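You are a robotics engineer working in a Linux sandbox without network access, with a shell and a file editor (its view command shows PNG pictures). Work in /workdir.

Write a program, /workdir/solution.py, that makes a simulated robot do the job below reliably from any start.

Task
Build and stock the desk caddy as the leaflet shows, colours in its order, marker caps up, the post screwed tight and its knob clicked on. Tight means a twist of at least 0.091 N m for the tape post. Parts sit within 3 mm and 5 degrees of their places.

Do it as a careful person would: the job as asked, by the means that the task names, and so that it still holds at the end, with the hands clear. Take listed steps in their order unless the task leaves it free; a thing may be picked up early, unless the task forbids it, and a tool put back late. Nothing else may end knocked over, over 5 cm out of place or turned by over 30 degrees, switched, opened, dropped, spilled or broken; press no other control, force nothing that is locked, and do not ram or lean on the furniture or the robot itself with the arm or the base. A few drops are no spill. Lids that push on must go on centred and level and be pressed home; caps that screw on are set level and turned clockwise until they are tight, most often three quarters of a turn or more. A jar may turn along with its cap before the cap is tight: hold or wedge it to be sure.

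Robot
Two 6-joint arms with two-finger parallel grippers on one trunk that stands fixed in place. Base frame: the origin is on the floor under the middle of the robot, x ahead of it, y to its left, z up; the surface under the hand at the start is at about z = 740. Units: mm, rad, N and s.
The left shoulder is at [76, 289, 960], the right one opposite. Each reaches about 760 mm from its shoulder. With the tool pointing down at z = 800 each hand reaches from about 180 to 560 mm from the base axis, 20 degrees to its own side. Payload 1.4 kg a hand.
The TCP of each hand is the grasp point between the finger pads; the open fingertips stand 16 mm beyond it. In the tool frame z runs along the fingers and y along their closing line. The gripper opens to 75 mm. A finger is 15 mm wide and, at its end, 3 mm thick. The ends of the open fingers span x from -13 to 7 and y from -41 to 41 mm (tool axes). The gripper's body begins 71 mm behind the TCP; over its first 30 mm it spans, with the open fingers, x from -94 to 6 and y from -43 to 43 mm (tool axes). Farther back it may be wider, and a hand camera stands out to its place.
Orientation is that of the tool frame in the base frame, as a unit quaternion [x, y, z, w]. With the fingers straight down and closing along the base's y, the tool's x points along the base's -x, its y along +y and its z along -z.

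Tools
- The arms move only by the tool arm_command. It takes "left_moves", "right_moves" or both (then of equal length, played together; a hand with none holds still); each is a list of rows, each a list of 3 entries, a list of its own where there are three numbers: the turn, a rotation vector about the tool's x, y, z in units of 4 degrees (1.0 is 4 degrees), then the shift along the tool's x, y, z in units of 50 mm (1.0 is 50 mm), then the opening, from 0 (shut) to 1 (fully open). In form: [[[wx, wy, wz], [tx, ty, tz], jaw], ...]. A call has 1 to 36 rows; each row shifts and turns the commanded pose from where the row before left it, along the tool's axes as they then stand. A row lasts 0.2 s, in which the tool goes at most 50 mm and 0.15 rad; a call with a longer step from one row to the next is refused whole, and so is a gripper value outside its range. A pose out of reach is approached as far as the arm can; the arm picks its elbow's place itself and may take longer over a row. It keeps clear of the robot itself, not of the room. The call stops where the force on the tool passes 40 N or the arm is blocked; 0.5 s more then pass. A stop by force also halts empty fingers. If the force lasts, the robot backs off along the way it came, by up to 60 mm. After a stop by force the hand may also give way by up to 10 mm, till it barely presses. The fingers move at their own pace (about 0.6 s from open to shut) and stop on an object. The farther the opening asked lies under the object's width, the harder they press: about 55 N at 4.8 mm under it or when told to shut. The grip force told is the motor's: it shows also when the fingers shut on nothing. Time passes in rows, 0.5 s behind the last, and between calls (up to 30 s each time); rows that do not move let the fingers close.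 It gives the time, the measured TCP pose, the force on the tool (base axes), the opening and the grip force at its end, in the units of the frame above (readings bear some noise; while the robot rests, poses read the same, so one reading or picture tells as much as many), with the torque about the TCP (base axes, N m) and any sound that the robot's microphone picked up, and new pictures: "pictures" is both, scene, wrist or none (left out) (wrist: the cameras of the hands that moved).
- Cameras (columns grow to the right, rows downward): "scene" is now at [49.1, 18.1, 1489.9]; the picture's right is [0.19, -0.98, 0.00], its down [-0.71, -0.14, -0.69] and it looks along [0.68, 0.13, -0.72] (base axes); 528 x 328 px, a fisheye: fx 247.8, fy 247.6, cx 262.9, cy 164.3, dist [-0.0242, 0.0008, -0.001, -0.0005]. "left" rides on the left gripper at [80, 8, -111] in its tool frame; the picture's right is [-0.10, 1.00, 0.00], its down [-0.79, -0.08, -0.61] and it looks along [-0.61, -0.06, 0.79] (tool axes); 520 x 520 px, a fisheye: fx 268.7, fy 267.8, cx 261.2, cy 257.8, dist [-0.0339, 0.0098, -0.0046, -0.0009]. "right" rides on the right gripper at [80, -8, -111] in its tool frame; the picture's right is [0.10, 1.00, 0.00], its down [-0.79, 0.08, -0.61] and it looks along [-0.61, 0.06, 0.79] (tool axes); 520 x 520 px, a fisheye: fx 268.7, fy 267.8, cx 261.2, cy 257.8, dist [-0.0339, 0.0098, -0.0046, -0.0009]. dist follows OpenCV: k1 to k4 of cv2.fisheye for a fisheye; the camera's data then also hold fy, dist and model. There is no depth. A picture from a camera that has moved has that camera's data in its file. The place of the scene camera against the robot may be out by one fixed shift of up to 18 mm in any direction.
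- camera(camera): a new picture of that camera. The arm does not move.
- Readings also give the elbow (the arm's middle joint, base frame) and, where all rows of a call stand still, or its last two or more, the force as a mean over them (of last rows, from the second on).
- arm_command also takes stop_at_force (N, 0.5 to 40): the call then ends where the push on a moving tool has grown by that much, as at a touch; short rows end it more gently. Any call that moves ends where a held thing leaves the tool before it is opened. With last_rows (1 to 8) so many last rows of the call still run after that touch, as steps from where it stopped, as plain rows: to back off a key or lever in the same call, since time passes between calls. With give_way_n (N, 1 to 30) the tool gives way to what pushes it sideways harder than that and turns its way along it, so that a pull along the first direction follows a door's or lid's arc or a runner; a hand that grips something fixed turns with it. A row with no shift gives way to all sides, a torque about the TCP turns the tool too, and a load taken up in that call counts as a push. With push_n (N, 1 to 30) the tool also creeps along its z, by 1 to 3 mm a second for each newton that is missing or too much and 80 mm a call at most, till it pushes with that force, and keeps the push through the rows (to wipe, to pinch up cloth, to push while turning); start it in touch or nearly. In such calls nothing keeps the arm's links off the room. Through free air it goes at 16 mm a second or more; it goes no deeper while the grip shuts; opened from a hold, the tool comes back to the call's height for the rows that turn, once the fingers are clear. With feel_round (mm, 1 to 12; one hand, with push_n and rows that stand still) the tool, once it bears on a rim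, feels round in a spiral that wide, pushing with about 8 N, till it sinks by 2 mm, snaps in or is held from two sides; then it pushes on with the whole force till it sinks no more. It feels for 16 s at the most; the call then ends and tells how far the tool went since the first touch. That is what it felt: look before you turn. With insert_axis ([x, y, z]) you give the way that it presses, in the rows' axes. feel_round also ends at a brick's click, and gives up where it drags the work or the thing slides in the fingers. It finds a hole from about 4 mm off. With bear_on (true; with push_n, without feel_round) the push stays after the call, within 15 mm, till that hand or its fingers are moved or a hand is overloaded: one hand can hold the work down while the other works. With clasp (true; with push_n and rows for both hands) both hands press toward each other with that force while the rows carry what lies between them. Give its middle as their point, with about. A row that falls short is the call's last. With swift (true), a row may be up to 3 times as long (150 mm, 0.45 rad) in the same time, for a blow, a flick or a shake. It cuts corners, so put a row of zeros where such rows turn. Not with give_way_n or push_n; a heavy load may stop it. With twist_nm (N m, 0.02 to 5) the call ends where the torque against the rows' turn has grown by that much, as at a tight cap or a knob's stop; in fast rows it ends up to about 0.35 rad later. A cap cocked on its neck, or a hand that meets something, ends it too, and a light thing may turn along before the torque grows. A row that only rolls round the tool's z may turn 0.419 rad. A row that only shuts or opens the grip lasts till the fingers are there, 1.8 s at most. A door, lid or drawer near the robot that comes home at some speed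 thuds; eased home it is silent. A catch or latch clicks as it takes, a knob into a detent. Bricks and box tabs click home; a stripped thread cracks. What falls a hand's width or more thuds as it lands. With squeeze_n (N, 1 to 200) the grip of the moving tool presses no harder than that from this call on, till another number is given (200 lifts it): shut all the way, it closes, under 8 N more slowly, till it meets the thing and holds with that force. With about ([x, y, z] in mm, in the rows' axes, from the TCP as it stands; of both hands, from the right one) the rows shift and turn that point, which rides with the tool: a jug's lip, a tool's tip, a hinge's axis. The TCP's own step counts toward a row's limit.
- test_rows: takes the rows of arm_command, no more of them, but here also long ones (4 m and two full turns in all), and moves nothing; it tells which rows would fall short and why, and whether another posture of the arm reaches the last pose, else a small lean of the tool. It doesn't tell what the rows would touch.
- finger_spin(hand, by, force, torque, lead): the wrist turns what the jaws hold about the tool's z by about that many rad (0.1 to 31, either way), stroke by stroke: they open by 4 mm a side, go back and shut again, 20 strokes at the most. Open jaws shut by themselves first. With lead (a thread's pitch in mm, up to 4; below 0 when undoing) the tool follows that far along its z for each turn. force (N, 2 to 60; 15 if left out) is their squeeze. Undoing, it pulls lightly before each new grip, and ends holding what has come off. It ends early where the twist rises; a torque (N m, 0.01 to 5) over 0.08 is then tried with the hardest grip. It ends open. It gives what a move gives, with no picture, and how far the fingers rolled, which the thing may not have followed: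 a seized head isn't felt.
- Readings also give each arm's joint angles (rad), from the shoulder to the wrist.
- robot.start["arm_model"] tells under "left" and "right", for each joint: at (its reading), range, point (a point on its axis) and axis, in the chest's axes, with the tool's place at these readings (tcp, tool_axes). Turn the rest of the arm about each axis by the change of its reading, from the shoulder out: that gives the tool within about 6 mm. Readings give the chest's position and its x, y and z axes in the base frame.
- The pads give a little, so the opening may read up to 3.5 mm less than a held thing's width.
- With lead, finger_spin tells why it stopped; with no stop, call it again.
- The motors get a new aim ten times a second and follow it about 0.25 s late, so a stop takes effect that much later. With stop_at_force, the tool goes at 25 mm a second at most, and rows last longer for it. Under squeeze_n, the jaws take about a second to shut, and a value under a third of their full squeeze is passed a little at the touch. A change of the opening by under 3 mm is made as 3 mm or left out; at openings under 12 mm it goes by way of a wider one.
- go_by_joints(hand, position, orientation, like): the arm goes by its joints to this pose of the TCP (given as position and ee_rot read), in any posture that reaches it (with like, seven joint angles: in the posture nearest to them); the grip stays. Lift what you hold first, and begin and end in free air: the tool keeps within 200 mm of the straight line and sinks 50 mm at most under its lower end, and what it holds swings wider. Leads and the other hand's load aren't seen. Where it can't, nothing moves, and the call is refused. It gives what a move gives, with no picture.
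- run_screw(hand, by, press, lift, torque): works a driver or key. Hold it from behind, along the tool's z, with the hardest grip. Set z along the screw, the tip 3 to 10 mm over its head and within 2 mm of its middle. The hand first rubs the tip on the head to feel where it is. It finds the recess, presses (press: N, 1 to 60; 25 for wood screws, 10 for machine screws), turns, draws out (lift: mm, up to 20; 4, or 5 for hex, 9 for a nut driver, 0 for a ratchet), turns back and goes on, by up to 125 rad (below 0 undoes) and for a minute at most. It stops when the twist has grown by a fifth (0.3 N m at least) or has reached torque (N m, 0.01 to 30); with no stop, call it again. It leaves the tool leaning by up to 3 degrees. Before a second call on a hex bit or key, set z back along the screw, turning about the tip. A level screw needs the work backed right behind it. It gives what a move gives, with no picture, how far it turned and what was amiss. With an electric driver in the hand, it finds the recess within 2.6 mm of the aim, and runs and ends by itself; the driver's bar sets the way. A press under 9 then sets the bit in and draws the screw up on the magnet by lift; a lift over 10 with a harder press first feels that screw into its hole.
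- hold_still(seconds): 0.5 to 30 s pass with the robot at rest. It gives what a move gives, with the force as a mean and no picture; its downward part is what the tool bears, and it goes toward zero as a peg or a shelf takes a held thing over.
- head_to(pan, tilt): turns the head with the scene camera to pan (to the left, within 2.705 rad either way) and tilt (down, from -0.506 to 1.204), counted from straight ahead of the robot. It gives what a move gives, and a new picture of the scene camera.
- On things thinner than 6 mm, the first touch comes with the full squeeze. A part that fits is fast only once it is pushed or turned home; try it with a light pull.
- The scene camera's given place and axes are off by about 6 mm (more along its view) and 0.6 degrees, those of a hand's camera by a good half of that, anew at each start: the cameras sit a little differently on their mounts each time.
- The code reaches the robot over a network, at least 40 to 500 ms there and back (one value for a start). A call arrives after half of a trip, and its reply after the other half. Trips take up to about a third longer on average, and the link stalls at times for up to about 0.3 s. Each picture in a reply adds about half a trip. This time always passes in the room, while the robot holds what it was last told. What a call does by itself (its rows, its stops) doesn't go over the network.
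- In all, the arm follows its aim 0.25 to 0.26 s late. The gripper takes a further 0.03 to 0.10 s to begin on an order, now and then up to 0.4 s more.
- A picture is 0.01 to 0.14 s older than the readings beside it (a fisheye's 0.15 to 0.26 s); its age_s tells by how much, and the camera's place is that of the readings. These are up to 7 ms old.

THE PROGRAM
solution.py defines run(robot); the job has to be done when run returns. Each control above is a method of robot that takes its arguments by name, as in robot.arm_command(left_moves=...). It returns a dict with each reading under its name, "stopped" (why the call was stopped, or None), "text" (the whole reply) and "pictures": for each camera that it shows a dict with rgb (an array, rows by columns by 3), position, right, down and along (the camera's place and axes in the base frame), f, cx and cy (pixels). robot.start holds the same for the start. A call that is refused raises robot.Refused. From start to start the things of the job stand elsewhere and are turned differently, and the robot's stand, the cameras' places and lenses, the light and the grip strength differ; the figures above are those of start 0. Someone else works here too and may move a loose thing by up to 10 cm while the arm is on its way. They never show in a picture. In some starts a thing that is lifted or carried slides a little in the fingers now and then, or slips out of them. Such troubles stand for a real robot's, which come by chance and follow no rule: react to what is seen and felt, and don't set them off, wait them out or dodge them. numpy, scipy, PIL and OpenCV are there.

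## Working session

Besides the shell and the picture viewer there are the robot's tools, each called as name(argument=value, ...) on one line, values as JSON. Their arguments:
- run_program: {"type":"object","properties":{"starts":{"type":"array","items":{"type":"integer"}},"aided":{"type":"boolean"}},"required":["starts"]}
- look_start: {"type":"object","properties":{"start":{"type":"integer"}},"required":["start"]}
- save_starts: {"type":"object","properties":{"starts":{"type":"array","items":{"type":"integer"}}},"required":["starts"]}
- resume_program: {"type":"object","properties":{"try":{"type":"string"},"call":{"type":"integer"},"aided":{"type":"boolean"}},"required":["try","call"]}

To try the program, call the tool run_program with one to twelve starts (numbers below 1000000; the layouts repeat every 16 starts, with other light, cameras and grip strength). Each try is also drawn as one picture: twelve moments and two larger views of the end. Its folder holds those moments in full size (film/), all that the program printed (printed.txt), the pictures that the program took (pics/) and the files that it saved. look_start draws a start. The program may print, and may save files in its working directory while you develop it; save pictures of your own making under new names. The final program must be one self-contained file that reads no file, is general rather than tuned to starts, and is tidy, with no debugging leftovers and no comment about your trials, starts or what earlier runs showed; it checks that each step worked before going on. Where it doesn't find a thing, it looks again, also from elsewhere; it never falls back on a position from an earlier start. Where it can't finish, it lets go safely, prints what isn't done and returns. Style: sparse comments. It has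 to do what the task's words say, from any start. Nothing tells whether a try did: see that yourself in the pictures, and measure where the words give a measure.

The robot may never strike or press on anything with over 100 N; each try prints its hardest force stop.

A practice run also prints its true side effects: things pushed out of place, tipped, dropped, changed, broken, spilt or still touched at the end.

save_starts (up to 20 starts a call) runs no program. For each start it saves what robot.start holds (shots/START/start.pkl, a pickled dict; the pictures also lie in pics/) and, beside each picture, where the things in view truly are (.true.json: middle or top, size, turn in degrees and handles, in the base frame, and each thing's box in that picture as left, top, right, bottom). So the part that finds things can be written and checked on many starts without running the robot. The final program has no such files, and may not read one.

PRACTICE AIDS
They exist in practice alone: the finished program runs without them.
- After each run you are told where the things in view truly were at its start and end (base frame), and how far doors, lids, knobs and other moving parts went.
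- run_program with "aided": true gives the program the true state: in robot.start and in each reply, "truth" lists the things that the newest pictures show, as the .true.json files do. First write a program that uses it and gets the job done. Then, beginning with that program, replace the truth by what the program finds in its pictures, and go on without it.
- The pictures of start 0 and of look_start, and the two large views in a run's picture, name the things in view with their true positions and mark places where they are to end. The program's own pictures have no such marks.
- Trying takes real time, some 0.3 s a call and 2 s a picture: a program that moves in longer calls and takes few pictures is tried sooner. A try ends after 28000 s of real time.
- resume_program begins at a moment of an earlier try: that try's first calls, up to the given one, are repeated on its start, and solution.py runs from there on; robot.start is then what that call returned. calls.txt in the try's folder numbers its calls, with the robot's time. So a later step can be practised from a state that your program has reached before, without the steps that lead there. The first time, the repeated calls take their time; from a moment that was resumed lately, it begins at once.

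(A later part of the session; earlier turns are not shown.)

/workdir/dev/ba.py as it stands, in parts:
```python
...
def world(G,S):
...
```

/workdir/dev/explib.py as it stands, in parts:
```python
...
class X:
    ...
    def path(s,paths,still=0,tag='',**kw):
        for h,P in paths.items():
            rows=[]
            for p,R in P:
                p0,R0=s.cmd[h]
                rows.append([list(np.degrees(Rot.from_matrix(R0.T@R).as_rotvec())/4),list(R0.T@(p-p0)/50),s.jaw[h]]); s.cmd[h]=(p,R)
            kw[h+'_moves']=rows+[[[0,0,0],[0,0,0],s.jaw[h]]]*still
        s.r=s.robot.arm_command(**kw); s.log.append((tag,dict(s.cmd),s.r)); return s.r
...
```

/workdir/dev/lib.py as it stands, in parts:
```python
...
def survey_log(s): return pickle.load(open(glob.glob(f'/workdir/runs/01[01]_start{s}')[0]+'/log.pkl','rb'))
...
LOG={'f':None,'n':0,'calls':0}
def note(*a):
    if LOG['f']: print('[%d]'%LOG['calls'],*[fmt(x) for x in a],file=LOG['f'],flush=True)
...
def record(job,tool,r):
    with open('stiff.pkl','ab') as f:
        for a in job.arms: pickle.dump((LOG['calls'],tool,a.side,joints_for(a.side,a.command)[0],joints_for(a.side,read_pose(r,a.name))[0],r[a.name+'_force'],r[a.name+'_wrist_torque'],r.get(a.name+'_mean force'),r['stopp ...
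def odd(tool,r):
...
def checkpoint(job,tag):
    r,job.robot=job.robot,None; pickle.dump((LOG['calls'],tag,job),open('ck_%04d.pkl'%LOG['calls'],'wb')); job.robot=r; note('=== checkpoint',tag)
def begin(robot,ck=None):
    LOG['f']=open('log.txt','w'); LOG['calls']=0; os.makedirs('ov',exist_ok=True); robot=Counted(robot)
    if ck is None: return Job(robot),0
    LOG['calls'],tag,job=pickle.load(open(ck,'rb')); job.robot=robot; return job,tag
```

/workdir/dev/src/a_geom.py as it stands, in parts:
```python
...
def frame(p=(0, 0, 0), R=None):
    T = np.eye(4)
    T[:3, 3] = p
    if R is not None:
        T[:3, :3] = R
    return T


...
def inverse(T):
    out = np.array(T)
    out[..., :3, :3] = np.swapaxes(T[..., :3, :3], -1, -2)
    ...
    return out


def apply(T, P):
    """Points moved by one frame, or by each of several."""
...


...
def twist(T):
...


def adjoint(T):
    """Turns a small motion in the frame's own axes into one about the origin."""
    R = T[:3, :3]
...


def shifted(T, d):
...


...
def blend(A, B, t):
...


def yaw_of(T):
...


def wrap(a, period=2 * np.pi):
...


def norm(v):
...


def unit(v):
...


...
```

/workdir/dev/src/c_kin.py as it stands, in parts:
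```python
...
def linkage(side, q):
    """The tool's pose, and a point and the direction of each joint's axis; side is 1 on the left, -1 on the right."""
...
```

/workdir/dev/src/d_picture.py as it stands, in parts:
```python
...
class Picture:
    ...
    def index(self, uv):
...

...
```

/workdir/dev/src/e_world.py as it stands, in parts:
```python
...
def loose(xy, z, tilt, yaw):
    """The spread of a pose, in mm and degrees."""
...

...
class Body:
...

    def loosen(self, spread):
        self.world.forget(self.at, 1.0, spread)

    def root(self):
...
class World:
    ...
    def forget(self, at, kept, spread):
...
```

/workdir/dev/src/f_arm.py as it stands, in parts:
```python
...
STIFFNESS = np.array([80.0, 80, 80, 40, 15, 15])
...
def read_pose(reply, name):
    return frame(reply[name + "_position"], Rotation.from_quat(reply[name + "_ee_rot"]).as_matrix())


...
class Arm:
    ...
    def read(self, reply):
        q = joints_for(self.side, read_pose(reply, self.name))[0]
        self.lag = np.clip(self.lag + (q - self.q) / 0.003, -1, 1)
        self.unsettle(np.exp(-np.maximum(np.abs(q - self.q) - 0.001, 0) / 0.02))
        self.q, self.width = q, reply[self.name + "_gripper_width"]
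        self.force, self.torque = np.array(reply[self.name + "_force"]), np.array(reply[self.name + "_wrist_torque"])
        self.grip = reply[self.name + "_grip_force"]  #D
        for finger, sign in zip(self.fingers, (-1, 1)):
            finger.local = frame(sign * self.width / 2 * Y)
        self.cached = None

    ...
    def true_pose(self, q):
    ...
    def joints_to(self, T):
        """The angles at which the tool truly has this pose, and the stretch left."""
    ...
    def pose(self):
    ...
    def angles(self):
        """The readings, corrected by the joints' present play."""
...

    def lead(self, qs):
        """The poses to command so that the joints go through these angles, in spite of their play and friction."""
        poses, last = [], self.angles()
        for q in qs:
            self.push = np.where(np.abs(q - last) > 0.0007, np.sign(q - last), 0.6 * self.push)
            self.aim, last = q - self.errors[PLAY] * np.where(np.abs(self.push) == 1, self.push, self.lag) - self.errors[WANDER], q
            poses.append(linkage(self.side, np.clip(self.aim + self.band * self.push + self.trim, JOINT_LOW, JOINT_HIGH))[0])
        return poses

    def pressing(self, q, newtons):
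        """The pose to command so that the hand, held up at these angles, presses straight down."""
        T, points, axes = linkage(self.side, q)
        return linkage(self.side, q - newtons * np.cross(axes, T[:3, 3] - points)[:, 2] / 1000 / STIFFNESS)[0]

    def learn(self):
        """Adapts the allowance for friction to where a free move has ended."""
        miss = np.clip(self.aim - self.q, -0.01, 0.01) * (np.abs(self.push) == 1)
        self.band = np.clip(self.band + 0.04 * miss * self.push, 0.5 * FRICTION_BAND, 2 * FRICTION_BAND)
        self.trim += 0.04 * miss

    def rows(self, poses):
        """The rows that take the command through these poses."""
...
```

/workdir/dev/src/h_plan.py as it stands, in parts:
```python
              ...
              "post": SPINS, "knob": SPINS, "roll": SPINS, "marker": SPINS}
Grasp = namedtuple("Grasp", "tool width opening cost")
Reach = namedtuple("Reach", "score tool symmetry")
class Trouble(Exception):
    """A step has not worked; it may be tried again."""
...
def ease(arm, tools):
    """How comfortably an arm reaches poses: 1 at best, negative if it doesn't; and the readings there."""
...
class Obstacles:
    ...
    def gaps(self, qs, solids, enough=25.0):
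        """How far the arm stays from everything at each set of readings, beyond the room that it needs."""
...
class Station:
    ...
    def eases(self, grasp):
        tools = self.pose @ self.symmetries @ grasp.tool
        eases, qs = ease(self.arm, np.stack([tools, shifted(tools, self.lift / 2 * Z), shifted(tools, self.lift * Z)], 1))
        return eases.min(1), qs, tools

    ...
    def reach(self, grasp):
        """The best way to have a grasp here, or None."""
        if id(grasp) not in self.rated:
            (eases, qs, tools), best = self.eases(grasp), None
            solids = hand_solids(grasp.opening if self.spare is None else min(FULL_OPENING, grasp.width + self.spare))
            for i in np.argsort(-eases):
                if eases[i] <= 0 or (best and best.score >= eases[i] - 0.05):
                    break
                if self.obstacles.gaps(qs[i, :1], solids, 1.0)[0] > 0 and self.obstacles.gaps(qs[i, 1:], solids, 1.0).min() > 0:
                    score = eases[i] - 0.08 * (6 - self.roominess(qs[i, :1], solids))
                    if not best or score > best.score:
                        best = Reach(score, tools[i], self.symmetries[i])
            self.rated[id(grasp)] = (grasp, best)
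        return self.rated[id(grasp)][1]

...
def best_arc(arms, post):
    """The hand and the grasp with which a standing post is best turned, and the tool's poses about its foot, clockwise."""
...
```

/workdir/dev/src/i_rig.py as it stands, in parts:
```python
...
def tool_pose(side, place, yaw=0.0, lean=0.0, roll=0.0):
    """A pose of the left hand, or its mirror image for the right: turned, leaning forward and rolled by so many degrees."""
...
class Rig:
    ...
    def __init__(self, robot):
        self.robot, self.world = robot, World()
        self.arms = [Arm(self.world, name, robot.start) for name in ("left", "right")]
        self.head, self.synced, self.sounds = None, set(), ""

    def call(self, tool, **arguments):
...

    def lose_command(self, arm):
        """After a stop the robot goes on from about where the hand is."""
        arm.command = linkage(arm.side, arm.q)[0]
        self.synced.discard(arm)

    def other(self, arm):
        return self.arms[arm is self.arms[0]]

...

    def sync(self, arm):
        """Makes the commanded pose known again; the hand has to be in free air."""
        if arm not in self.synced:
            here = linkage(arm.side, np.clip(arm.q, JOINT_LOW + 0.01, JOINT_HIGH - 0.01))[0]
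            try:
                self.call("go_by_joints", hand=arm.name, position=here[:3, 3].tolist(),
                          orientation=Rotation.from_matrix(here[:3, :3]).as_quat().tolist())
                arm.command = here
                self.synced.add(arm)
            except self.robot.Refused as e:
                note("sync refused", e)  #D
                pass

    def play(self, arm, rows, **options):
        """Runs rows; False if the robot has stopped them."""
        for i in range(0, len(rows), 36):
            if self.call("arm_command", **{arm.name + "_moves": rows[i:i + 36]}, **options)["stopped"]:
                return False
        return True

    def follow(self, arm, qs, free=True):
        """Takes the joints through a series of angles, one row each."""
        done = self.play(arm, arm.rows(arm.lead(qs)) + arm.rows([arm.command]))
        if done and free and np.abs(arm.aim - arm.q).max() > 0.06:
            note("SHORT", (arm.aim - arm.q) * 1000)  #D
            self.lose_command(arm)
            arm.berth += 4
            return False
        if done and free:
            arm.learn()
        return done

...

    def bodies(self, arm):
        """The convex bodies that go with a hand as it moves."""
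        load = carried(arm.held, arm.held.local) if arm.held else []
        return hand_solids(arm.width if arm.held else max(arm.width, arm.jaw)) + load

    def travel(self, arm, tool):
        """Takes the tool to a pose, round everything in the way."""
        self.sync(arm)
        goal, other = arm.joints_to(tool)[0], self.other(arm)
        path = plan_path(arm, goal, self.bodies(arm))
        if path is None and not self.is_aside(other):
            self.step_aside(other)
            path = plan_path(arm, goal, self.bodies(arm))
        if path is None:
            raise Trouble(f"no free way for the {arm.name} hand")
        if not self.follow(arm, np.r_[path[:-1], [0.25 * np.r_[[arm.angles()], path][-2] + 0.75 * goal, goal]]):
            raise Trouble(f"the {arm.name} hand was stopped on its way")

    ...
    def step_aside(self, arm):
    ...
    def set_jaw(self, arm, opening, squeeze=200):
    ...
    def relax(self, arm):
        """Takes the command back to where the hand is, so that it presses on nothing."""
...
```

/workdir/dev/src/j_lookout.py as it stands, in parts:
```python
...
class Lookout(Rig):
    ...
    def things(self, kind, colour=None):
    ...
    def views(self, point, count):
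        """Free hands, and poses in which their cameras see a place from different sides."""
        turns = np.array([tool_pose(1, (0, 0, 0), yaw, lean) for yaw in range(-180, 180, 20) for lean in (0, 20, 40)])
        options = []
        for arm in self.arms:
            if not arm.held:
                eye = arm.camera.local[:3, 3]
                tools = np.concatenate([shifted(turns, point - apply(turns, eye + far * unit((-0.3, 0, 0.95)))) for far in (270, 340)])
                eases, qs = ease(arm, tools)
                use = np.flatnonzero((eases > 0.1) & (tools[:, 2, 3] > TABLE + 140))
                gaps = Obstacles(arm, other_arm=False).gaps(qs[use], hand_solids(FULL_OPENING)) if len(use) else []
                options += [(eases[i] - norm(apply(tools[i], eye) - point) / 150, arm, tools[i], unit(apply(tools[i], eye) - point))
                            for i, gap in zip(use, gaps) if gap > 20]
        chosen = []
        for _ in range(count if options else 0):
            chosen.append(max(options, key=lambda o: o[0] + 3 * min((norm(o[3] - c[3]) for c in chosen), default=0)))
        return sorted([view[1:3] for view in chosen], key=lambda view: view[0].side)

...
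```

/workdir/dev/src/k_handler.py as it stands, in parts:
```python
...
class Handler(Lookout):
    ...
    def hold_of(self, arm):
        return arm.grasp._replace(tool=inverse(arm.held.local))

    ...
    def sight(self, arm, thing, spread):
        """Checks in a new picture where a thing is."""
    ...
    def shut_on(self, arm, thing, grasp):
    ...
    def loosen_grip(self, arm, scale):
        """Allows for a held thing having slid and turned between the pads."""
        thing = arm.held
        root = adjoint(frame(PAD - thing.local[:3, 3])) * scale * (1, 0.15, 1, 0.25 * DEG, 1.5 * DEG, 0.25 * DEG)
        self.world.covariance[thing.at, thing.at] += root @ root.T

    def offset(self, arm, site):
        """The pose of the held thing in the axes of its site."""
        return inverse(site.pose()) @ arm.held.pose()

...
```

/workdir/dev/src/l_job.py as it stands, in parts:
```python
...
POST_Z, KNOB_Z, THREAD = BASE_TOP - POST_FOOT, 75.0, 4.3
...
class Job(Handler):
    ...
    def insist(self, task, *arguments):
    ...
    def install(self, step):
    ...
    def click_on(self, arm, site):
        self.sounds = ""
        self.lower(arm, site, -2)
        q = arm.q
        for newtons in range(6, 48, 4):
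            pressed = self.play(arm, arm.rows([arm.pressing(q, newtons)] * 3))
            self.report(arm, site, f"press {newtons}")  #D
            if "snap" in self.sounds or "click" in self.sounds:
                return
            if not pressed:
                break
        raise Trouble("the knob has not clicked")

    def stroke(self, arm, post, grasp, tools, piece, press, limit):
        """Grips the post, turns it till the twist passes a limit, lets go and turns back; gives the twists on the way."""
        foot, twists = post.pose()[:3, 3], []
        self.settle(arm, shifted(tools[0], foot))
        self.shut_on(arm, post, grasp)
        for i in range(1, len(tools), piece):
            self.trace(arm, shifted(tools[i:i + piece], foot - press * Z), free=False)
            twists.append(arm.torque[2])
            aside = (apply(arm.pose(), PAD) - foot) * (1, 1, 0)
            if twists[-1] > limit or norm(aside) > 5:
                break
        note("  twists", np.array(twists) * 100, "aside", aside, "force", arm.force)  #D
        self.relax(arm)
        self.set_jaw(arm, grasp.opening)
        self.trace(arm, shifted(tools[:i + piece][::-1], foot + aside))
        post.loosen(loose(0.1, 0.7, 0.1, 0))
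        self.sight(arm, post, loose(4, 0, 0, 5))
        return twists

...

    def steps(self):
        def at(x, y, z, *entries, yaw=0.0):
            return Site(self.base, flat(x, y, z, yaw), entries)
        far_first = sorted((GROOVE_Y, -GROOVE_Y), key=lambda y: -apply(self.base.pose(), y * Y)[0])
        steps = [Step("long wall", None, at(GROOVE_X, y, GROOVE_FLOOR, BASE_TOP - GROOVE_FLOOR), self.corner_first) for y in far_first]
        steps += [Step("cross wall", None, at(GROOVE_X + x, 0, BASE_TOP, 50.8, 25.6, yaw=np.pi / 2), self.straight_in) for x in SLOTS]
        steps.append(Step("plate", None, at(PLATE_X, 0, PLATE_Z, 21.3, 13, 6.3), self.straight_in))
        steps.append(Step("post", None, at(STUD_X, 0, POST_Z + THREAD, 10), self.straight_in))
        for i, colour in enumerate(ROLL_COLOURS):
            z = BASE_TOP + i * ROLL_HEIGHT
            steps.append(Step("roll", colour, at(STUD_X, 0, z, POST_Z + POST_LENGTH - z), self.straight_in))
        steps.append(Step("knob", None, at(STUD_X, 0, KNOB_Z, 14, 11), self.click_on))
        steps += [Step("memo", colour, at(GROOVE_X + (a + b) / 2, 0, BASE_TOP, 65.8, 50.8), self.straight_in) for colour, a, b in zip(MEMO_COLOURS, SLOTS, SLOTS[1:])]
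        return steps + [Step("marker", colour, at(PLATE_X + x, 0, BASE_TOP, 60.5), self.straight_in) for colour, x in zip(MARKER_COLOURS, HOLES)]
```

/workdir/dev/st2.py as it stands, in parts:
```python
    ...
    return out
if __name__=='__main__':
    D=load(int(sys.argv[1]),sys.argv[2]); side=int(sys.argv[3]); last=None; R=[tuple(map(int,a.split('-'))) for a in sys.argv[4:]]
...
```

View /workdir/tmp/a.png

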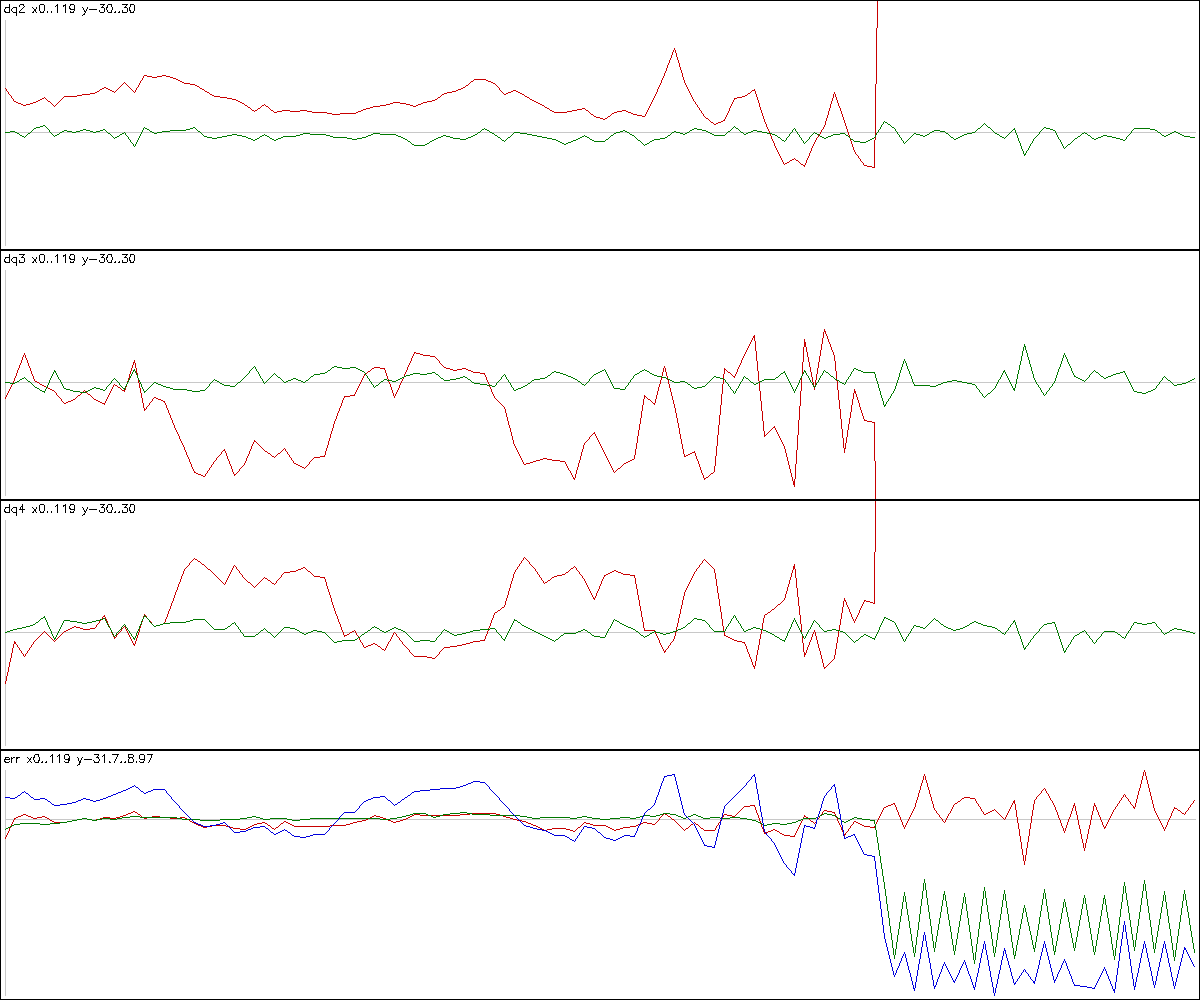

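```bash
cd /workdir/dev; cat > ed.py <<'EOF'
def sub(f,a,b,n=1):
    f='/workdir/dev/src/'+f; s=open(f).read(); assert a in s,(f,a); open(f,'w').write(s.replace(a,b,n))
def between(f,a,b,new):
    f='/workdir/dev/src/'+f; s=open(f).read(); i=s.index(a); j=len(s) if b is None else s.index(b,i+1); open(f,'w').write(s[:i]+new+s[j:])
EOF
python - <<'EOF'
from ed import *
sub('f_arm.py','''    def lead(self, qs):
        """The poses to command so that the joints go through these angles, in spite of their play and friction."""''','''    def lead(self, qs, newtons=0.0):
        """The poses to command so that the joints go through these angles in spite of play and friction, pressing down if held up."""''')
sub('f_arm.py','''            poses.append(linkage(self.side, np.clip(self.aim + self.band * self.push + self.trim, JOINT_LOW, JOINT_HIGH))[0])
''','''            T, points, axes = linkage(self.side, q)
            strain = newtons * np.cross(axes, points - T[:3, 3])[:, 2] / 1000 / STIFFNESS
            poses.append(linkage(self.side, np.clip(self.aim + self.band * self.push + self.trim + strain, JOINT_LOW, JOINT_HIGH))[0])
''')
between('f_arm.py','    def pressing(','    def learn(','')
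sub('f_arm.py','''        miss = np.clip(''','''        with open("learn.pkl", "ab") as f: pickle.dump((LOG["calls"], self.side, self.aim, self.q, self.push, self.band, self.trim), f)  #D
        miss = np.clip(''')
between('i_rig.py','    def lose_command','    def other','''    def lose_command(self, arm):
        """After a stop the robot goes on from about where the hand is."""
        arm.command = linkage(arm.side, arm.q)[0]

''')
sub('i_rig.py','self.head, self.synced, self.sounds = None, set(), ""','self.head, self.sounds = None, ""')
between('i_rig.py','    def sync(','    def play(','''    def sync(self, arm):
        """Makes the commanded pose exactly known again; the hand has to be in free air."""
        here = linkage(arm.side, np.clip(arm.q + arm.trim, JOINT_LOW + 0.01, JOINT_HIGH - 0.01))[0]
        try:
            self.call("go_by_joints", hand=arm.name, position=here[:3, 3].tolist(), orientation=Rotation.from_matrix(here[:3, :3]).as_quat().tolist())
            arm.command, arm.push = here, np.zeros(6)
        except self.robot.Refused as e:
            note("sync refused", e)  #D
            pass

''')
between('i_rig.py','    def follow(','    def bodies(','''    def follow(self, arm, qs, free=True, newtons=0.0):
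        """Takes the joints through a series of angles, one row each."""
        done = self.play(arm, arm.rows(arm.lead(qs, newtons)) + arm.rows([arm.command]))
        if done and free and np.abs(arm.aim - arm.q).max() > 0.06:
            note("SHORT", (arm.aim - arm.q) * 1000)  #D
            self.lose_command(arm)
            arm.berth += 4
            return False
        if done and free:
            arm.learn()
        return done

    def trace(self, arm, tools, free=True, newtons=0.0):
        return self.follow(arm, arm.joints_to(np.array(tools))[0], free, newtons)

    def line(self, arm, tool, stride=12.0, free=True):
        """Moves the tool straight to a pose, slowing down at the end."""
        start = arm.pose()
        step = twist(inverse(start) @ tool)
        length = max(norm(step[:3]), 250 * norm(step[3:]), 0.1)
        left = np.r_[np.arange(9, length, stride)[::-1], 5, 2.5, 1, 0]
        return self.trace(arm, [blend(tool, start, t) for t in left[left < length] / length], free)

    def settle(self, arm, tool):
        for tolerance in (1.5, 2, 3, 6):
            if not self.line(arm, tool, 8):
                break
            note("   settle", arm.pose()[:3, 3] - tool[:3, 3])  #D
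            if norm(arm.pose()[:3, 3] - tool[:3, 3]) < tolerance:
                return
        raise Trouble(f"the {arm.name} hand has met something")

''')
sub('i_rig.py','''        if not self.follow(arm, np.r_[path[:-1], [0.25 * np.r_[[arm.angles()], path][-2] + 0.75 * goal, goal]]):''','''        ending = goal + np.outer((0.45, 0.2, 0.07, 0), np.r_[[arm.angles()], path][-2] - goal)
        if not self.follow(arm, np.r_[path[:-1], ending]):''')
sub('j_lookout.py','point - apply(turns, eye + far * unit((-0.3, 0, 0.95))))','point - turns[:, :3, :3] @ (eye + far * unit((-0.3, 0, 0.95))))')
sub('e_world.py','''    def loosen(self, spread):
        self.world.forget(self.at, 1.0, spread)
''','''    def loosen(self, spread, about=None):
        """Allows for a motion against the parent, about the body's origin or about a point in the parent's axes."""
        root = adjoint(frame(np.zeros(3) if about is None else about - self.local[:3, 3])) * spread
        self.world.covariance[self.at, self.at] += root @ root.T
''')
between('k_handler.py','        thing = arm.held\n        root = adjoint(','    def offset','''        arm.held.loosen(scale * np.array([1, 0.15, 1, 0.25 * DEG, 1.5 * DEG, 0.25 * DEG]), PAD)

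''')
sub('l_job.py','''        q = arm.q
''','''        q = arm.angles()
''')
sub('l_job.py','pressed = self.play(arm, arm.rows([arm.pressing(q, newtons)] * 3))','pressed = self.follow(arm, [q, q], False, newtons)')
between('l_job.py','    def stroke(','    def steps(','''    def stroke(self, arm, post, grasp, tools, piece, newtons, limit):
        """Grips the post, turns it till the twist passes a limit, lets go and turns back; gives the twists on the way."""
        foot, twists = post.pose()[:3, 3], []
        self.sync(arm)
        self.settle(arm, shifted(tools[0], foot))
        self.shut_on(arm, post, grasp)
        foot = np.append(foot[:2], (arm.pose() @ inverse(grasp.tool))[2, 3])
        self.trace(arm, shifted(tools[[0, 0]], foot), False, newtons)
        for i in range(1, len(tools), piece):
            self.trace(arm, shifted(tools[i:i + piece], foot), False, newtons)
            twists.append(arm.torque[2])
            aside = (apply(arm.pose(), PAD) - foot) * (1, 1, 0)
            if twists[-1] > limit or norm(aside) > 6:
                break
        note("  twists", np.array(twists) * 100, "aside", aside, "force", arm.force)  #D
        self.relax(arm)
        self.set_jaw(arm, grasp.opening)
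        self.trace(arm, shifted(tools[:i + piece][::-1], foot + aside))
        post.loosen(loose(0.1, 0.7, 0.1, 0))
        self.base.loosen(loose(0, 0, 0, 5), foot)
        self.sight(arm, self.base, loose(3, 0, 0, 1))
        return twists

    def screw_tight(self):
        """Turns the post till two strokes running meet a firm twist. Pressing down keeps the base from turning along."""
        post = self.things("post")[0]
        arm, grasp, tools = best_arc(self.arms, post)
        note("arc", arm.name, "lean", np.degrees(np.arccos(-grasp.tool[2, 2])), len(tools))  #D
        self.step_aside(self.other(arm))
        arm.jaw = grasp.opening
        self.travel(arm, shifted(tools[0], post.pose()[:3, 3] + 32 * Z))
        self.sight(arm, self.base, loose(2, 0, 0, 1))
        free, firm = [0.08] * 3, 0
        for _ in range(60):
            near, limit = post.local[2, 3] < POST_Z + 1.3, np.median(free) + 0.22
            before = yaw_of(self.base.pose())  #D
            twists = self.stroke(arm, post, grasp, tools, 1 if near else 4, 15 if near else 4, limit)
            note("  post", post.local[:3, 3], "base", self.base.pose()[:3, 3], "dragged", wrap(before - yaw_of(self.base.pose())) / DEG)  #D
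            free += twists[:-3]
            firm = firm + 1 if twists[-1] > limit and (not firm or len(twists) < 4) else 0
            if firm == 2:
                self.line(arm, shifted(arm.pose(), 40 * Z), 8)
                return
        raise Trouble("the post does not get tight")

''')
EOF
cd /workdir; cat > solution.py <<'EOF'
import sys; sys.path.insert(0,'/workdir/dev')
from lib import *
def run(robot):
    job,first=begin(robot,'/workdir/runs/029_start6/ck_0205.pkl')
    job.insist(job.screw_tight); checkpoint(job,'tight')
    for i,step in list(enumerate(job.steps()))[8:]:
        job.insist(job.install,step); checkpoint(job,i+1)
EOF
```

```text
(no output)
```

resume_program(try="029_start6", call=205)

```text
start 6: the program crashed; ended at 938 s after 268 calls; force stops 0; side effects: caddy purple is still touched; picture: runs/031_start6/film.png
truly, at the start (base frame, mm): caddy base middle [485.0, 99.0, 753.0], turned -83.0 degrees; long caddy wall middle [290.0, 134.0, 772.0], turned -79.0 degrees; long caddy wall middle [331.0, 142.0, 772.0], turned -79.0 degrees; caddy cross wall middle [414.0, 409.0, 777.0], turned 27.0 degrees; caddy cross wall middle [431.0, 375.0, 777.0], turned 27.0 degrees; caddy cross wall middle [448.0, 341.0, 777.0], turned 27.0 degrees; caddy cross wall middle [466.0, 307.0, 777.0], turned 27.0 degrees; marker plate middle [290.0, 461.0, 748.0], turned -31.0 degrees; red felt marker middle [530.0, -216.0, 805.0], turned -90.0 degrees; blue felt marker middle [530.0, -124.0, 805.0], turned -90.0 degrees; green felt marker middle [530.0, -170.0, 805.0], turned -90.0 degrees; yellow memo block middle [310.0, 306.0, 779.0], turned -141.0 degrees; pink memo block middle [636.0, 432.0, 779.0], turned -93.0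 degrees; purple tape roll middle [354.0, -86.0, 747.0], turned 179.0 degrees; orange tape roll middle [281.0, -94.0, 747.0], turned 48.0 degrees; black tape roll middle [656.0, -209.0, 747.0], turned -94.0 degrees
truly, at the end (base frame, mm): caddy base middle [486.0, 98.0, 753.0], turned -83.0 degrees; long caddy wall middle [457.0, 133.0, 775.0], turned -83.0 degrees; caddy cross wall middle [479.0, 159.0, 787.0], turned 7.0 degrees; caddy cross wall middle [475.0, 187.0, 787.0], turned 7.0 degrees; caddy cross wall middle [472.0, 216.0, 787.0], turned 7.0 degrees; marker plate middle [485.0, 107.0, 806.0], turned -83.0 degrees; red felt marker middle [530.0, -216.0, 805.0], turned -90.0 degrees; blue felt marker middle [530.0, -124.0, 805.0], turned -90.0 degrees; green felt marker middle [530.0, -170.0, 805.0], turned -90.0 degrees; yellow memo block middle [310.0, 306.0, 779.0], turned -141.0 degrees; pink memo block middle [636.0, 432.0, 779.0], turned -93.0 degrees; purple tape roll middle [350.0, -83.0, 901.0], turned 179.0 degrees; orange tape roll middle [281.0, -94.0, 747.0], turned 48.0 degrees; black tape roll middle [656.0, -209.0, 747.0], turned -94.0 degrees; white tape roll middle [373.0, -219.0, 747.0], turned -179.0 degrees; tape post middle [499.0, -7.0, 791.0], turned -114.0 degrees
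Traceback (most recent call last):
  File "solution.py", line 7, in run
    job.insist(job.install,step); checkpoint(job,i+1)
    ~~~~~~~~~~^^^^^^^^^^^^^^^^^^
  File "/workdir/dev/src/l_job.py", line 16, in insist
    return task(*arguments)
  File "/workdir/dev/src/l_job.py", line 28, in install
    arm, site = self.fetch(things, step.site, GRASPS[step.kind])
                ~~~~~~~~~~^^^^^^^^^^^^^^^^^^^^^^^^^^^^^^^^^^^^^^
  File "/workdir/dev/src/k_handler.py", line 73, in fetch
    _, arm, thing, grasp, stopover = plan = self.plan(things, site, grasps)
                                            ~~~~~~~~~^^^^^^^^^^^^^^^^^^^^^^
  File "/workdir/dev/src/k_handler.py", line 59, in plan
    raise Trouble(f"no hand can bring the {things[0]}")
lib.Trouble: no hand can bring the purple roll
```

```bash
cd /workdir; grep -vE "width|sight base" runs/031_start6/log.txt | cut -c1-170 | head -90
```

```text
[205] arc right lean 20.00 19
[210]    settle (-0.4 -0.8 0.9)
[217]   twists (12.0 7.0 8.0 10.0 7.0) aside (-0.6 -0.4 0.0) force (-6.7 -5.9 3.6)
[221]   post (106.5 0.2 15.1) base (488.2 88.2 739.3) dragged -0.28
[223]    settle (-1.3 -0.3 -0.2)
[230]   twists (6.0 6.0 4.0 13.0 12.0) aside (-1.9 -0.2 0.0) force (-5.1 -4.0 4.4)
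[234]   post (106.3 0.2 14.8) base (488.2 88.2 739.3) dragged 0.06
[236]    settle (-1.3 -0.7 -0.5)
[237]    settle (-1.0 -1.5 -0.7)
[244]   twists (10.0 12.0 10.0 6.0 13.0) aside (-0.7 -0.0 0.0) force (-1.1 -1.6 5.0)
[248]   post (106.2 0.1 14.4) base (488.3 88.0 739.3) dragged -0.05
[250]    settle (-0.7 -0.5 -1.0)
[257]   twists (10.0 6.0 6.0 4.0 8.0) aside (-0.9 0.3 0.0) force (2.1 -0.4 4.0)
[261]   post (106.1 0.1 14.2) base (488.5 88.0 739.3) dragged 0.05
[263]    settle (0.4 0.6 1.3)
[264]    settle (-0.5 0.5 -2.6)
[265]    settle (-1.1 -0.4 -1.6)
[272]   twists (10.0 5.0 5.0 6.0 6.0) aside (-1.3 0.1 0.0) force (-7.6 -5.9 3.9)
[276]   post (106.1 0.0 14.0) base (488.3 88.1 739.3) dragged 0.12
[278]    settle (-2.5 -1.1 -2.0)
[279]    settle (0.4 0.7 0.5)
[286]   twists (6.0 9.0 8.0 10.0 4.0) aside (1.1 -0.2 0.0) force (-3.9 -3.4 4.8)
[290]   post (106.0 -0.0 13.6) base (488.5 88.1 739.3) dragged -0.08
[292]    settle (0.3 -0.7 -2.3)
[293]    settle (-0.7 -0.9 -1.7)
[294]    settle (1.0 0.0 0.7)
[301]   twists (8.0 5.0 5.0 7.0 8.0) aside (1.1 -0.5 0.0) force (-2.3 -3.4 4.7)
[305]   post (106.0 -0.0 13.5) base (488.8 87.8 739.3) dragged -0.12
[307]    settle (1.3 -0.6 0.6)
[308]    settle (-0.9 0.5 -1.8)
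[309]    settle (-1.4 -0.2 0.7)
[316]   twists (6.0 8.0 10.0 6.0 5.0) aside (-1.0 -0.3 0.0) force (-6.5 -6.0 3.8)
[320]   post (105.9 -0.1 13.0) base (488.4 87.8 739.3) dragged 0.21
[322]    settle (-0.5 -0.9 -1.0)
[342]   twists (8.0 11.0 7.0 3.0 6.0 6.0 10.0 8.0 8.0 9.0 9.0 4.0 12.0 10.0 7.0 5.0 5.0 4.0) aside (-1.5 0.0 0.0) force (-4.0 -3.4 14.9)
[346]   post (105.8 -0.1 12.6) base (488.6 88.0 739.3) dragged -0.08
[348]    settle (-0.4 -0.8 0.4)
[368]   twists (9.0 9.0 4.0 9.0 9.0 7.0 11.0 10.0 6.0 6.0 8.0 5.0 7.0 7.0 9.0 8.0 6.0 8.0) aside (-0.8 -0.1 0.0) force (-5.6 -5.9 15.8)
[372]   post (105.8 -0.1 12.3) base (488.9 88.2 739.3) dragged -0.01
[374]    settle (-0.3 0.1 1.2)
[394]   twists (5.0 7.0 10.0 8.0 9.0 10.0 7.0 10.0 11.0 10.0 16.0 13.0 11.0 2.0 12.0 5.0 6.0 7.0) aside (-0.8 -0.1 0.0) force (-3.5 -3.1 14.8)
[398]   post (105.9 -0.1 12.0) base (488.7 88.4 739.3) dragged 0.14
[400]    settle (0.0 -1.1 -0.6)
[420]   twists (6.0 6.0 12.0 6.0 9.0 11.0 8.0 9.0 5.0 9.0 12.0 10.0 12.0 12.0 13.0 19.0 17.0 23.0) aside (-1.4 0.4 0.0) force (-2.4 -3.0 15.4)
[424]   post (106.0 -0.2 11.7) base (488.9 88.7 739.3) dragged -0.09
[426]    settle (-2.0 -0.1 -0.3)
[427]    settle (0.4 -0.3 -0.4)
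[430]   twists (35.0) aside (-0.6 -1.5 0.0) force (5.2 0.8 13.4)
[434]   post (106.0 -0.2 11.9) base (489.1 88.7 739.3) dragged 0.01
[436]    settle (-0.2 0.4 -0.7)
[439]   twists (56.0) aside (-0.7 -1.1 0.0) force (4.4 0.9 13.4)
[443]   post (106.1 -0.2 11.8) base (488.9 88.8 739.3) dragged 0.12
[444] === checkpoint tight
[444] plan purple roll left 0.91 lean 20.00 (2.4 0.0 18.1) None
[449]   sight purple roll <e0.97 c0.86 s1.00 n135>
[451]   sight purple roll <e0.97 c0.78 s1.00 n133>
[452]    settle (-0.1 0.5 2.4)
[453]    settle (2.6 -1.9 1.3)
[454]    settle (-0.2 0.6 0.2)
[454]   at grasp (-0.2 0.6 -0.3 -0.2 -0.1 -0.1)
[457] TROUBLE no hand can bring the purple roll
[459] TROUBLE no hand can bring the purple roll
[461] TROUBLE no hand can bring the purple roll
[463] TROUBLE no hand can bring the purple roll
[465] TROUBLE no hand can bring the purple roll
[467] TROUBLE no hand can bring the purple roll
[469] TROUBLE no hand can bring the purple roll
[471] TROUBLE no hand can bring the purple roll
```

```bash
cd /workdir/dev; python - <<'EOF'
from ed import *
sub('h_plan.py','Grasp = namedtuple("Grasp", "tool width opening cost")','Grasp = namedtuple("Grasp", "tool width opening cost slack", defaults=[0.0])')
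sub('h_plan.py','''        return eases.min(1), qs, tools''','''        return eases.min(1) + grasp.slack / 20, qs, tools''')
sub('h_plan.py','''                if self.obstacles.gaps(qs[i, :1], solids, 1.0)[0] > 0 and self.obstacles.gaps(qs[i, 1:], solids, 1.0).min() > 0:''','''                if all(self.obstacles.gaps(q[None], solids, 1.0)[0] > -grasp.slack for q in qs[i]):''')
sub('k_handler.py','return arm.grasp._replace(tool=inverse(arm.held.local))','return arm.grasp._replace(tool=inverse(arm.held.local), slack=3.0)')
EOF
cat > dry.py <<'EOF'
from lib import *
import lib,traceback
lib.record=lambda *a:None
class Mock:
    class Refused(Exception): pass
    def __init__(s,start):
        s.start=start; s.T={n:read_pose(start,n) for n in('left','right')}; s.w={'left':75.,'right':75.}; s.grip=10; s.rows=0; s.calls=0; s.hits=[]
    def reply(s):
        r={'stopped':None,'heard':'snap'}; s.calls+=1
        for n in s.T:
            r[n+'_position']=s.T[n][:3,3]; r[n+'_ee_rot']=Rotation.from_matrix(s.T[n][:3,:3]).as_quat(); r[n+'_gripper_width']=s.w[n]
            r[n+'_force']=r[n+'_wrist_torque']=(0,0,0.6); r[n+'_grip_force']=0
        return r
    def go_by_joints(s,hand,position,orientation):
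        s.T[hand]=frame(position,Rotation.from_quat(orientation).as_matrix()); return s.reply()
    def arm_command(s,**k):
        for n in s.T:
            for w,t,j in k.get(n+'_moves',[]):
                s.T[n]=s.T[n]@frame(np.array(t)*50,rot(np.array(w)*4*DEG,1.0)); s.w[n]=j*75 if j else s.grip; s.rows+=1
        return s.reply()
class Dry(Job):
    def look(s,arm=None): pass
    def sight(s,*a,**k): pass
    def shut_on(s,arm,thing,grasp): s.robot.grip=grasp.width-1; super().shut_on(arm,thing,grasp)
    def follow(s,arm,qs,free=True,newtons=0):
        e=ease(arm,arm.true_pose(np.array(qs)))[0].min()
        if e<-0.16: note('UNREACH',e,traceback.extract_stack()[-3].name); s.warn.append('U%.2f'%e)
        return super().follow(arm,qs,free,0)
def load(n,jitter=None):
    start=survey_log(16+n)[-1][2]; job=Dry(Mock(start)); job.warn=[]; w=job.world
    for a in job.arms:
        a.band=np.zeros(6); a.learn=lambda:None; a.errors[PLAY]=0
    L=pickle.load(open(f'../tmp/lay{n}.pkl','rb')); todo=list(w.things)
    for k,c,kn,p,l in L:
        t=next(t for t in todo if t.kind==k); todo.remove(t); t.colour=c if k in('roll','memo','marker') else t.colour; t.local=l; t.known=kn
    return job
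def run(n,verbose=False,shake=None):
    job=load(n); out=[]; t0=time.time(); LOG['f']=sys.stdout if verbose else None
    if shake: shake(job)
    plan=job.plan
    def logged(*a,**k):
        p=plan(*a,**k); out.append('%s%s%.1f/%d%s'%(p.thing.kind[:2],p.arm.name[0].upper(),p.score,np.degrees(np.arccos(-p.grasp.tool[2,2])),'*'*bool(p.stopover))); return p
    job.plan=logged
    for arm in job.arms: job.step_aside(arm)
    for step in job.steps():
        try:
            job.install(step)
            if step.kind=='post':
                a,g,t=best_arc(job.arms,job.things('post')[0]); out.append('arc%s%d/%d'%(a.name[0].upper(),len(t)*5-5,np.degrees(np.arccos(-g.tool[2,2])))); job.screw_tight()
        except Trouble as e:
            out.append('!!%s!!'%e); t=next(t for t in job.things(step.kind,step.colour) if t not in job.placed or step.kind=='post')
            for a in job.arms:
                a.held=None; a.command=job.robot.T[a.name]=tool_pose(a.side,*ASIDE); a.read(job.robot.reply())
            t.put(job.base,step.site.local,np.zeros(6)); job.placed.append(t)
    print(n,'%.0fs'%(time.time()-t0),*out,*job.warn,flush=True)
if __name__=='__main__':
    os.chdir('/workdir/dev')
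    for n in sys.argv[1:]:
        if n!='v': run(int(n),'v' in sys.argv)
EOF
export OMP_NUM_THREADS=1; (timeout 560 python dry.py 0 1 2 3 4 5 6 7 > ../tmp/o1 2>&1 &  timeout 560 python dry.py 8 9 10 11 12 13 14 15 > ../tmp/o2 2>&1; wait); cat ../tmp/o1 ../tmp/o2
```

```text
0 48s loL1.7/10 loL1.8/0 crL1.8/0 !!the cross wall does not sit right!! crL1.8/10 !!the cross wall does not sit right!! crL1.8/10 !!the cross wall does not sit right!! crL1.6/29 !!the cross wall does not sit right!! plL1.7/19 !!the plate does not sit right!! !!no hand can bring the post!! roR1.8/19 !!the purple roll does not sit right!! roR1.6/0 !!no free way for the right hand!! roR2.0/0 !!the black roll does not sit right!! roR0.9/10 !!the white roll does not sit right!! !!no hand can bring the knob!! meR1.5/29 !!the yellow memo does not sit right!! meL1.8/10 !!the pink memo does not sit right!! maR1.7/19 !!the red marker does not sit right!! maR1.7/19 !!the blue marker does not sit right!! maR1.7/19 !!the green marker does not sit right!!
1 22s loL1.6/19 loL1.7/10 crL1.7/19 !!the cross wall does not sit right!! crL1.7/19 !!the cross wall does not sit right!! crL1.7/19 !!the cross wall does not sit right!! crL1.4/40 !!the cross wall does not sit right!! plL1.6/19 !!the plate does not sit right!! !!no hand can bring the post!! roR1.8/19 !!the purple roll does not sit right!! roR2.0/0 !!the orange roll does not sit right!! roR2.0/0 !!the black roll does not sit right!! roR2.0/0 !!the white roll does not sit right!! !!no hand can bring the knob!! meL1.8/10 !!the yellow memo does not sit right!! meL1.7/19 !!the pink memo does not sit right!! maR1.6/29 !!the red marker does not sit right!! maR1.6/29 !!the blue marker does not sit right!! maR1.6/29 !!the green marker does not sit right!!
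2 37s loR1.8/0 loR1.8/0 crL1.7/19 !!the cross wall does not sit right!! crL1.7/19 !!the cross wall does not sit right!! crL1.6/29 !!the cross wall does not sit right!! crR1.4/40 !!the cross wall does not sit right!! plR1.7/19 !!the plate does not sit right!! !!no hand can bring the post!! roR0.7/19 roR2.0/0 !!no free way for the right hand!! roR2.0/0 !!the black roll does not sit right!! roR2.0/0 !!the white roll does not sit right!! !!no hand can bring the knob!! meL1.7/19 !!the yellow memo does not sit right!! meL1.6/29 !!the pink memo does not sit right!! maR1.8/10 !!the red marker does not sit right!! maR1.8/10 !!the blue marker does not sit right!! maR1.8/10 !!the green marker does not sit right!!
3 62s loR0.4/50 loL1.5/19 crL1.6/29 !!the cross wall does not sit right!! crL1.6/19 !!the cross wall does not sit right!! crL1.6/29 !!the cross wall does not sit right!! crL1.6/29 !!the cross wall does not sit right!! plL0.4/19 !!the plate does not sit right!! poR1.5/59 !!the post does not sit right!! roR-3.6/10* roR-3.4/0* roR-3.4/0* roR-3.4/0* roR-3.4/0* !!the purple roll can't be had the right way!! roL0.9/29 !!the orange roll does not sit right!! roR1.1/19 !!the black roll does not sit right!! roR1.1/19 !!the white roll does not sit right!! !!no hand can bring the knob!! meL0.3/40 !!the yellow memo does not sit right!! meL-3.6/0* meL-3.5/0* meL-3.5/0* meL-3.5/0* meL-3.5/0* !!the pink memo can't be had the right way!! maR0.8/50 !!the red marker does not sit right!! maR1.3/50 !!the blue marker does not sit right!! maR1.4/45 !!the green marker does not sit right!!
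4 17s loL1.7/10 loL1.7/0 crL1.8/10 !!the cross wall does not sit right!! crL1.8/10 !!the cross wall does not sit right!! crL1.8/10 !!the cross wall does not sit right!! crL1.4/40 !!the cross wall does not sit right!! plL1.7/19 !!the plate does not sit right!! poR1.6/59 !!the post does not sit right!! !!no hand can bring the purple roll!! roR1.6/10 !!the orange roll does not sit right!! roR1.8/0 !!the black roll does not sit right!! roR0.8/19 !!the white roll does not sit right!! !!no hand can bring the knob!! meL1.4/40 !!the yellow memo does not sit right!! meL1.8/10 !!the pink memo does not sit right!! maR1.4/40 !!the red marker does not sit right!! maR1.6/29 !!the blue marker does not sit right!! maR1.6/29 !!the green marker does not sit right!!
5 28s loL1.6/19 loL1.7/10 crL1.7/19 !!the cross wall does not sit right!! crL1.6/19 !!the cross wall does not sit right!! crL1.4/40 !!the cross wall does not sit right!! crL1.4/40 crL0.8/19* crL1.5/29 !!the cross wall does not sit right!! plL1.6/29 !!the plate does not sit right!! poR2.9/50* poR1.8/19 !!the post does not sit right!! roR0.9/19 !!the purple roll does not sit right!! roR1.1/19 !!the orange roll does not sit right!! roR1.8/19 !!the black roll does not sit right!! roR1.8/19 !!the white roll does not sit right!! !!no hand can bring the knob!! meL1.7/19 !!the yellow memo does not sit right!! meL1.7/19 !!the pink memo does not sit right!! maR1.4/40 !!the red marker does not sit right!! maR1.4/40 !!the blue marker does not sit right!! maR1.4/40 !!the green marker does not sit right!!
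6 25s loL1.7/10 loL1.8/0 crL1.8/10 !!the cross wall does not sit right!! crL1.8/10 !!the cross wall does not sit right!! crL1.8/10 !!the cross wall does not sit right!! crL1.7/19 !!the cross wall does not sit right!! plL1.8/10 !!the plate does not sit right!! poR1.5/59 !!the post does not sit right!! roL0.8/29 !!the purple roll does not sit right!! roL0.8/29 !!the orange roll does not sit right!! !!no hand can bring the black roll!! roR1.2/19 !!the white roll does not sit right!! !!no hand can bring the knob!! meL1.8/10 !!the yellow memo does not sit right!! meL1.7/40* meL1.8/10 !!the pink memo does not sit right!! maR1.3/50 !!the red marker does not sit right!! maR1.4/45 !!the blue marker does not sit right!! maR1.4/40 !!the green marker does not sit right!!
7 48s loL0.7/50 loR1.5/29 crL1.6/29 !!the cross wall does not sit right!! crL1.4/40 !!the cross wall does not sit right!! crL1.4/40 !!the cross wall does not sit right!! crL-3.9/10* crL-3.9/19* crL-3.8/19* crL-3.9/19* crL-3.8/19* !!the cross wall can't be had the right way!! !!no hand can bring the plate!! !!no hand can bring the post!! roR-3.6/0* roR-3.5/0* roR-3.5/0* roR-3.5/0* roR-3.5/0* !!the purple roll can't be had the right way!! roR1.3/0 !!the orange roll does not sit right!! roR1.6/0 !!the black roll does not sit right!! roR1.8/10 !!the white roll does not sit right!! !!no hand can bring the knob!! meL1.3/45 !!the yellow memo does not sit right!! meL2.4/0* meL1.3/50 !!the pink memo does not sit right!! maR1.4/40 !!the red marker does not sit right!! maR1.6/29 !!the blue marker does not sit right!! maR1.6/29 !!the green marker does not sit right!!
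8 35s loR1.7/19 loL1.8/0 crL1.8/10 !!the cross wall does not sit right!! crL1.8/10 !!the cross wall does not sit right!! crL1.8/10 !!the cross wall does not sit right!! crL1.6/29 !!the cross wall does not sit right!! plL1.4/10 !!the plate does not sit right!! !!no hand can bring the post!! roR1.4/19 roR2.0/0 !!the orange roll does not sit right!! roR2.0/0 !!the black roll does not sit right!! !!no hand can bring the white roll!! !!no hand can bring the knob!! meL1.8/10 !!the yellow memo does not sit right!! meL1.7/10 !!the pink memo does not sit right!! maR1.7/19 !!the red marker does not sit right!! maR1.7/19 !!the blue marker does not sit right!! maR1.7/19 !!the green marker does not sit right!!
9 17s loL1.6/19 loL1.8/0 crL1.7/19 !!the cross wall does not sit right!! crL1.7/19 !!the cross wall does not sit right!! crL1.4/40 !!the cross wall does not sit right!! crL1.4/40 !!the cross wall does not sit right!! plL1.7/19 !!the plate does not sit right!! poR1.6/59 !!the post does not sit right!! roR1.1/19 !!the purple roll does not sit right!! roR1.2/19 !!the orange roll does not sit right!! roR1.2/19 !!the black roll does not sit right!! roR1.2/19 !!the white roll does not sit right!! !!no hand can bring the knob!! meL1.8/10 !!the yellow memo does not sit right!! meL1.8/10 !!the pink memo does not sit right!! maR1.0/50 !!the red marker does not sit right!! maR1.3/50 !!the blue marker does not sit right!! maR1.4/45 !!the green marker does not sit right!!
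10 46s loL1.0/19 loL0.9/29 crL1.6/29 !!the cross wall does not sit right!! crL1.6/19 !!the cross wall does not sit right!! crL1.7/19 !!the cross wall does not sit right!! crL1.8/10 !!the cross wall does not sit right!! plL1.4/10 !!the plate does not sit right!! !!no hand can bring the post!! roR2.2/0* !!no free way for the right hand!! roL2.0/0 !!the orange roll does not sit right!! roR2.0/0* roL1.0/19 !!the black roll does not sit right!! roL2.0/0 !!the white roll does not sit right!! !!no hand can bring the knob!! meR1.8/10 !!the yellow memo does not sit right!! meL1.6/29 !!the pink memo does not sit right!! maR1.7/19 !!the red marker does not sit right!! maR1.6/29 !!the blue marker does not sit right!! maR1.5/29 !!the green marker does not sit right!!
11 14s loR1.0/50 loL1.5/29 crL1.6/29 !!the cross wall does not sit right!! crL1.6/29 !!the cross wall does not sit right!! crL1.6/29 !!the cross wall does not sit right!! crL1.4/45 !!the cross wall does not sit right!! plL0.8/19 !!the plate does not sit right!! poR1.2/70 !!the post does not sit right!! roR1.6/19 !!the purple roll does not sit right!! roR1.7/19 !!the orange roll does not sit right!! roR1.7/29 !!the black roll does not sit right!! roR1.7/19 !!the white roll does not sit right!! !!no hand can bring the knob!! meL1.3/29 !!the yellow memo does not sit right!! meL1.2/29 !!the pink memo does not sit right!! maR1.4/40 !!the red marker does not sit right!! maR1.4/40 !!the blue marker does not sit right!! maR1.5/29 !!the green marker does not sit right!!
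12 12s loL1.8/0 loL1.8/0 crL1.8/10 !!the cross wall does not sit right!! crL1.7/19 !!the cross wall does not sit right!! crL1.6/29 !!the cross wall does not sit right!! crL1.6/29 !!the cross wall does not sit right!! plL1.8/10 !!the plate does not sit right!! poR1.1/50 !!the post does not sit right!! roR1.7/19 !!the purple roll does not sit right!! roL1.9/10 !!the orange roll does not sit right!! roR1.7/19 !!the black roll does not sit right!! roR1.7/19 !!the white roll does not sit right!! !!no hand can bring the knob!! meL1.7/0 !!the yellow memo does not sit right!! meL1.7/0 !!the pink memo does not sit right!! maR1.3/50 !!the red marker does not sit right!! maR1.4/45 !!the blue marker does not sit right!! maR1.4/40 !!the green marker does not sit right!!
13 42s loR1.5/29 loL1.7/10 crL1.7/19 !!the cross wall does not sit right!! crL1.7/19 !!the cross wall does not sit right!! crL1.7/19 !!the cross wall does not sit right!! crL1.4/40 !!the cross wall does not sit right!! plL1.5/29 !!the plate does not sit right!! poR3.0/50* poR1.9/0 !!the post does not sit right!! roR-3.5/0* roR-3.3/0* roR-3.3/0* roR-3.3/0* roR-3.3/0* !!the purple roll can't be had the right way!! roR1.9/0 !!the orange roll does not sit right!! roR1.9/0 !!the black roll does not sit right!! roR1.9/0 !!the white roll does not sit right!! !!no hand can bring the knob!! meL1.6/19 !!the yellow memo does not sit right!! meL1.6/29 !!the pink memo does not sit right!! maR1.6/29 !!the red marker does not sit right!! maR1.6/29 !!the blue marker does not sit right!! maR1.7/19 !!the green marker does not sit right!!
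14 14s loL1.8/0 loL1.8/0 crL1.8/10 !!the cross wall does not sit right!! crL1.8/10 !!the cross wall does not sit right!! crL1.8/10 !!the cross wall does not sit right!! crL1.7/10 !!the cross wall does not sit right!! plL1.9/10 !!the plate does not sit right!! poL1.6/50 !!the post does not sit right!! roL1.0/19 !!the purple roll does not sit right!! roR1.9/0 !!the orange roll does not sit right!! roR1.9/0 !!the black roll does not sit right!! roR1.9/0 !!the white roll does not sit right!! !!no hand can bring the knob!! meL1.7/0 !!the yellow memo does not sit right!! meL1.7/10 !!the pink memo does not sit right!! maR1.4/45 !!the red marker does not sit right!! maR1.4/40 !!the blue marker does not sit right!! maR1.4/40 !!the green marker does not sit right!!
15 17s loL1.8/0 loL1.8/0 crL1.8/0 !!the cross wall does not sit right!! crL1.8/0 !!the cross wall does not sit right!! crL1.8/0 !!the cross wall does not sit right!! crL1.8/10 !!the cross wall does not sit right!! plL1.9/0 !!the plate does not sit right!! poR1.5/59 !!the post does not sit right!! roR0.8/19 !!the purple roll does not sit right!! roR1.8/10 !!the orange roll does not sit right!! roR2.0/0 !!the black roll does not sit right!! roR2.0/0 !!no free way for the right hand!! !!no hand can bring the knob!! meL1.9/0 !!the yellow memo does not sit right!! meL1.8/10 !!the pink memo does not sit right!! maR1.4/40 !!the red marker does not sit right!! maR1.6/29 !!the blue marker does not sit right!! maR1.6/29 !!the green marker does not sit right!!
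```

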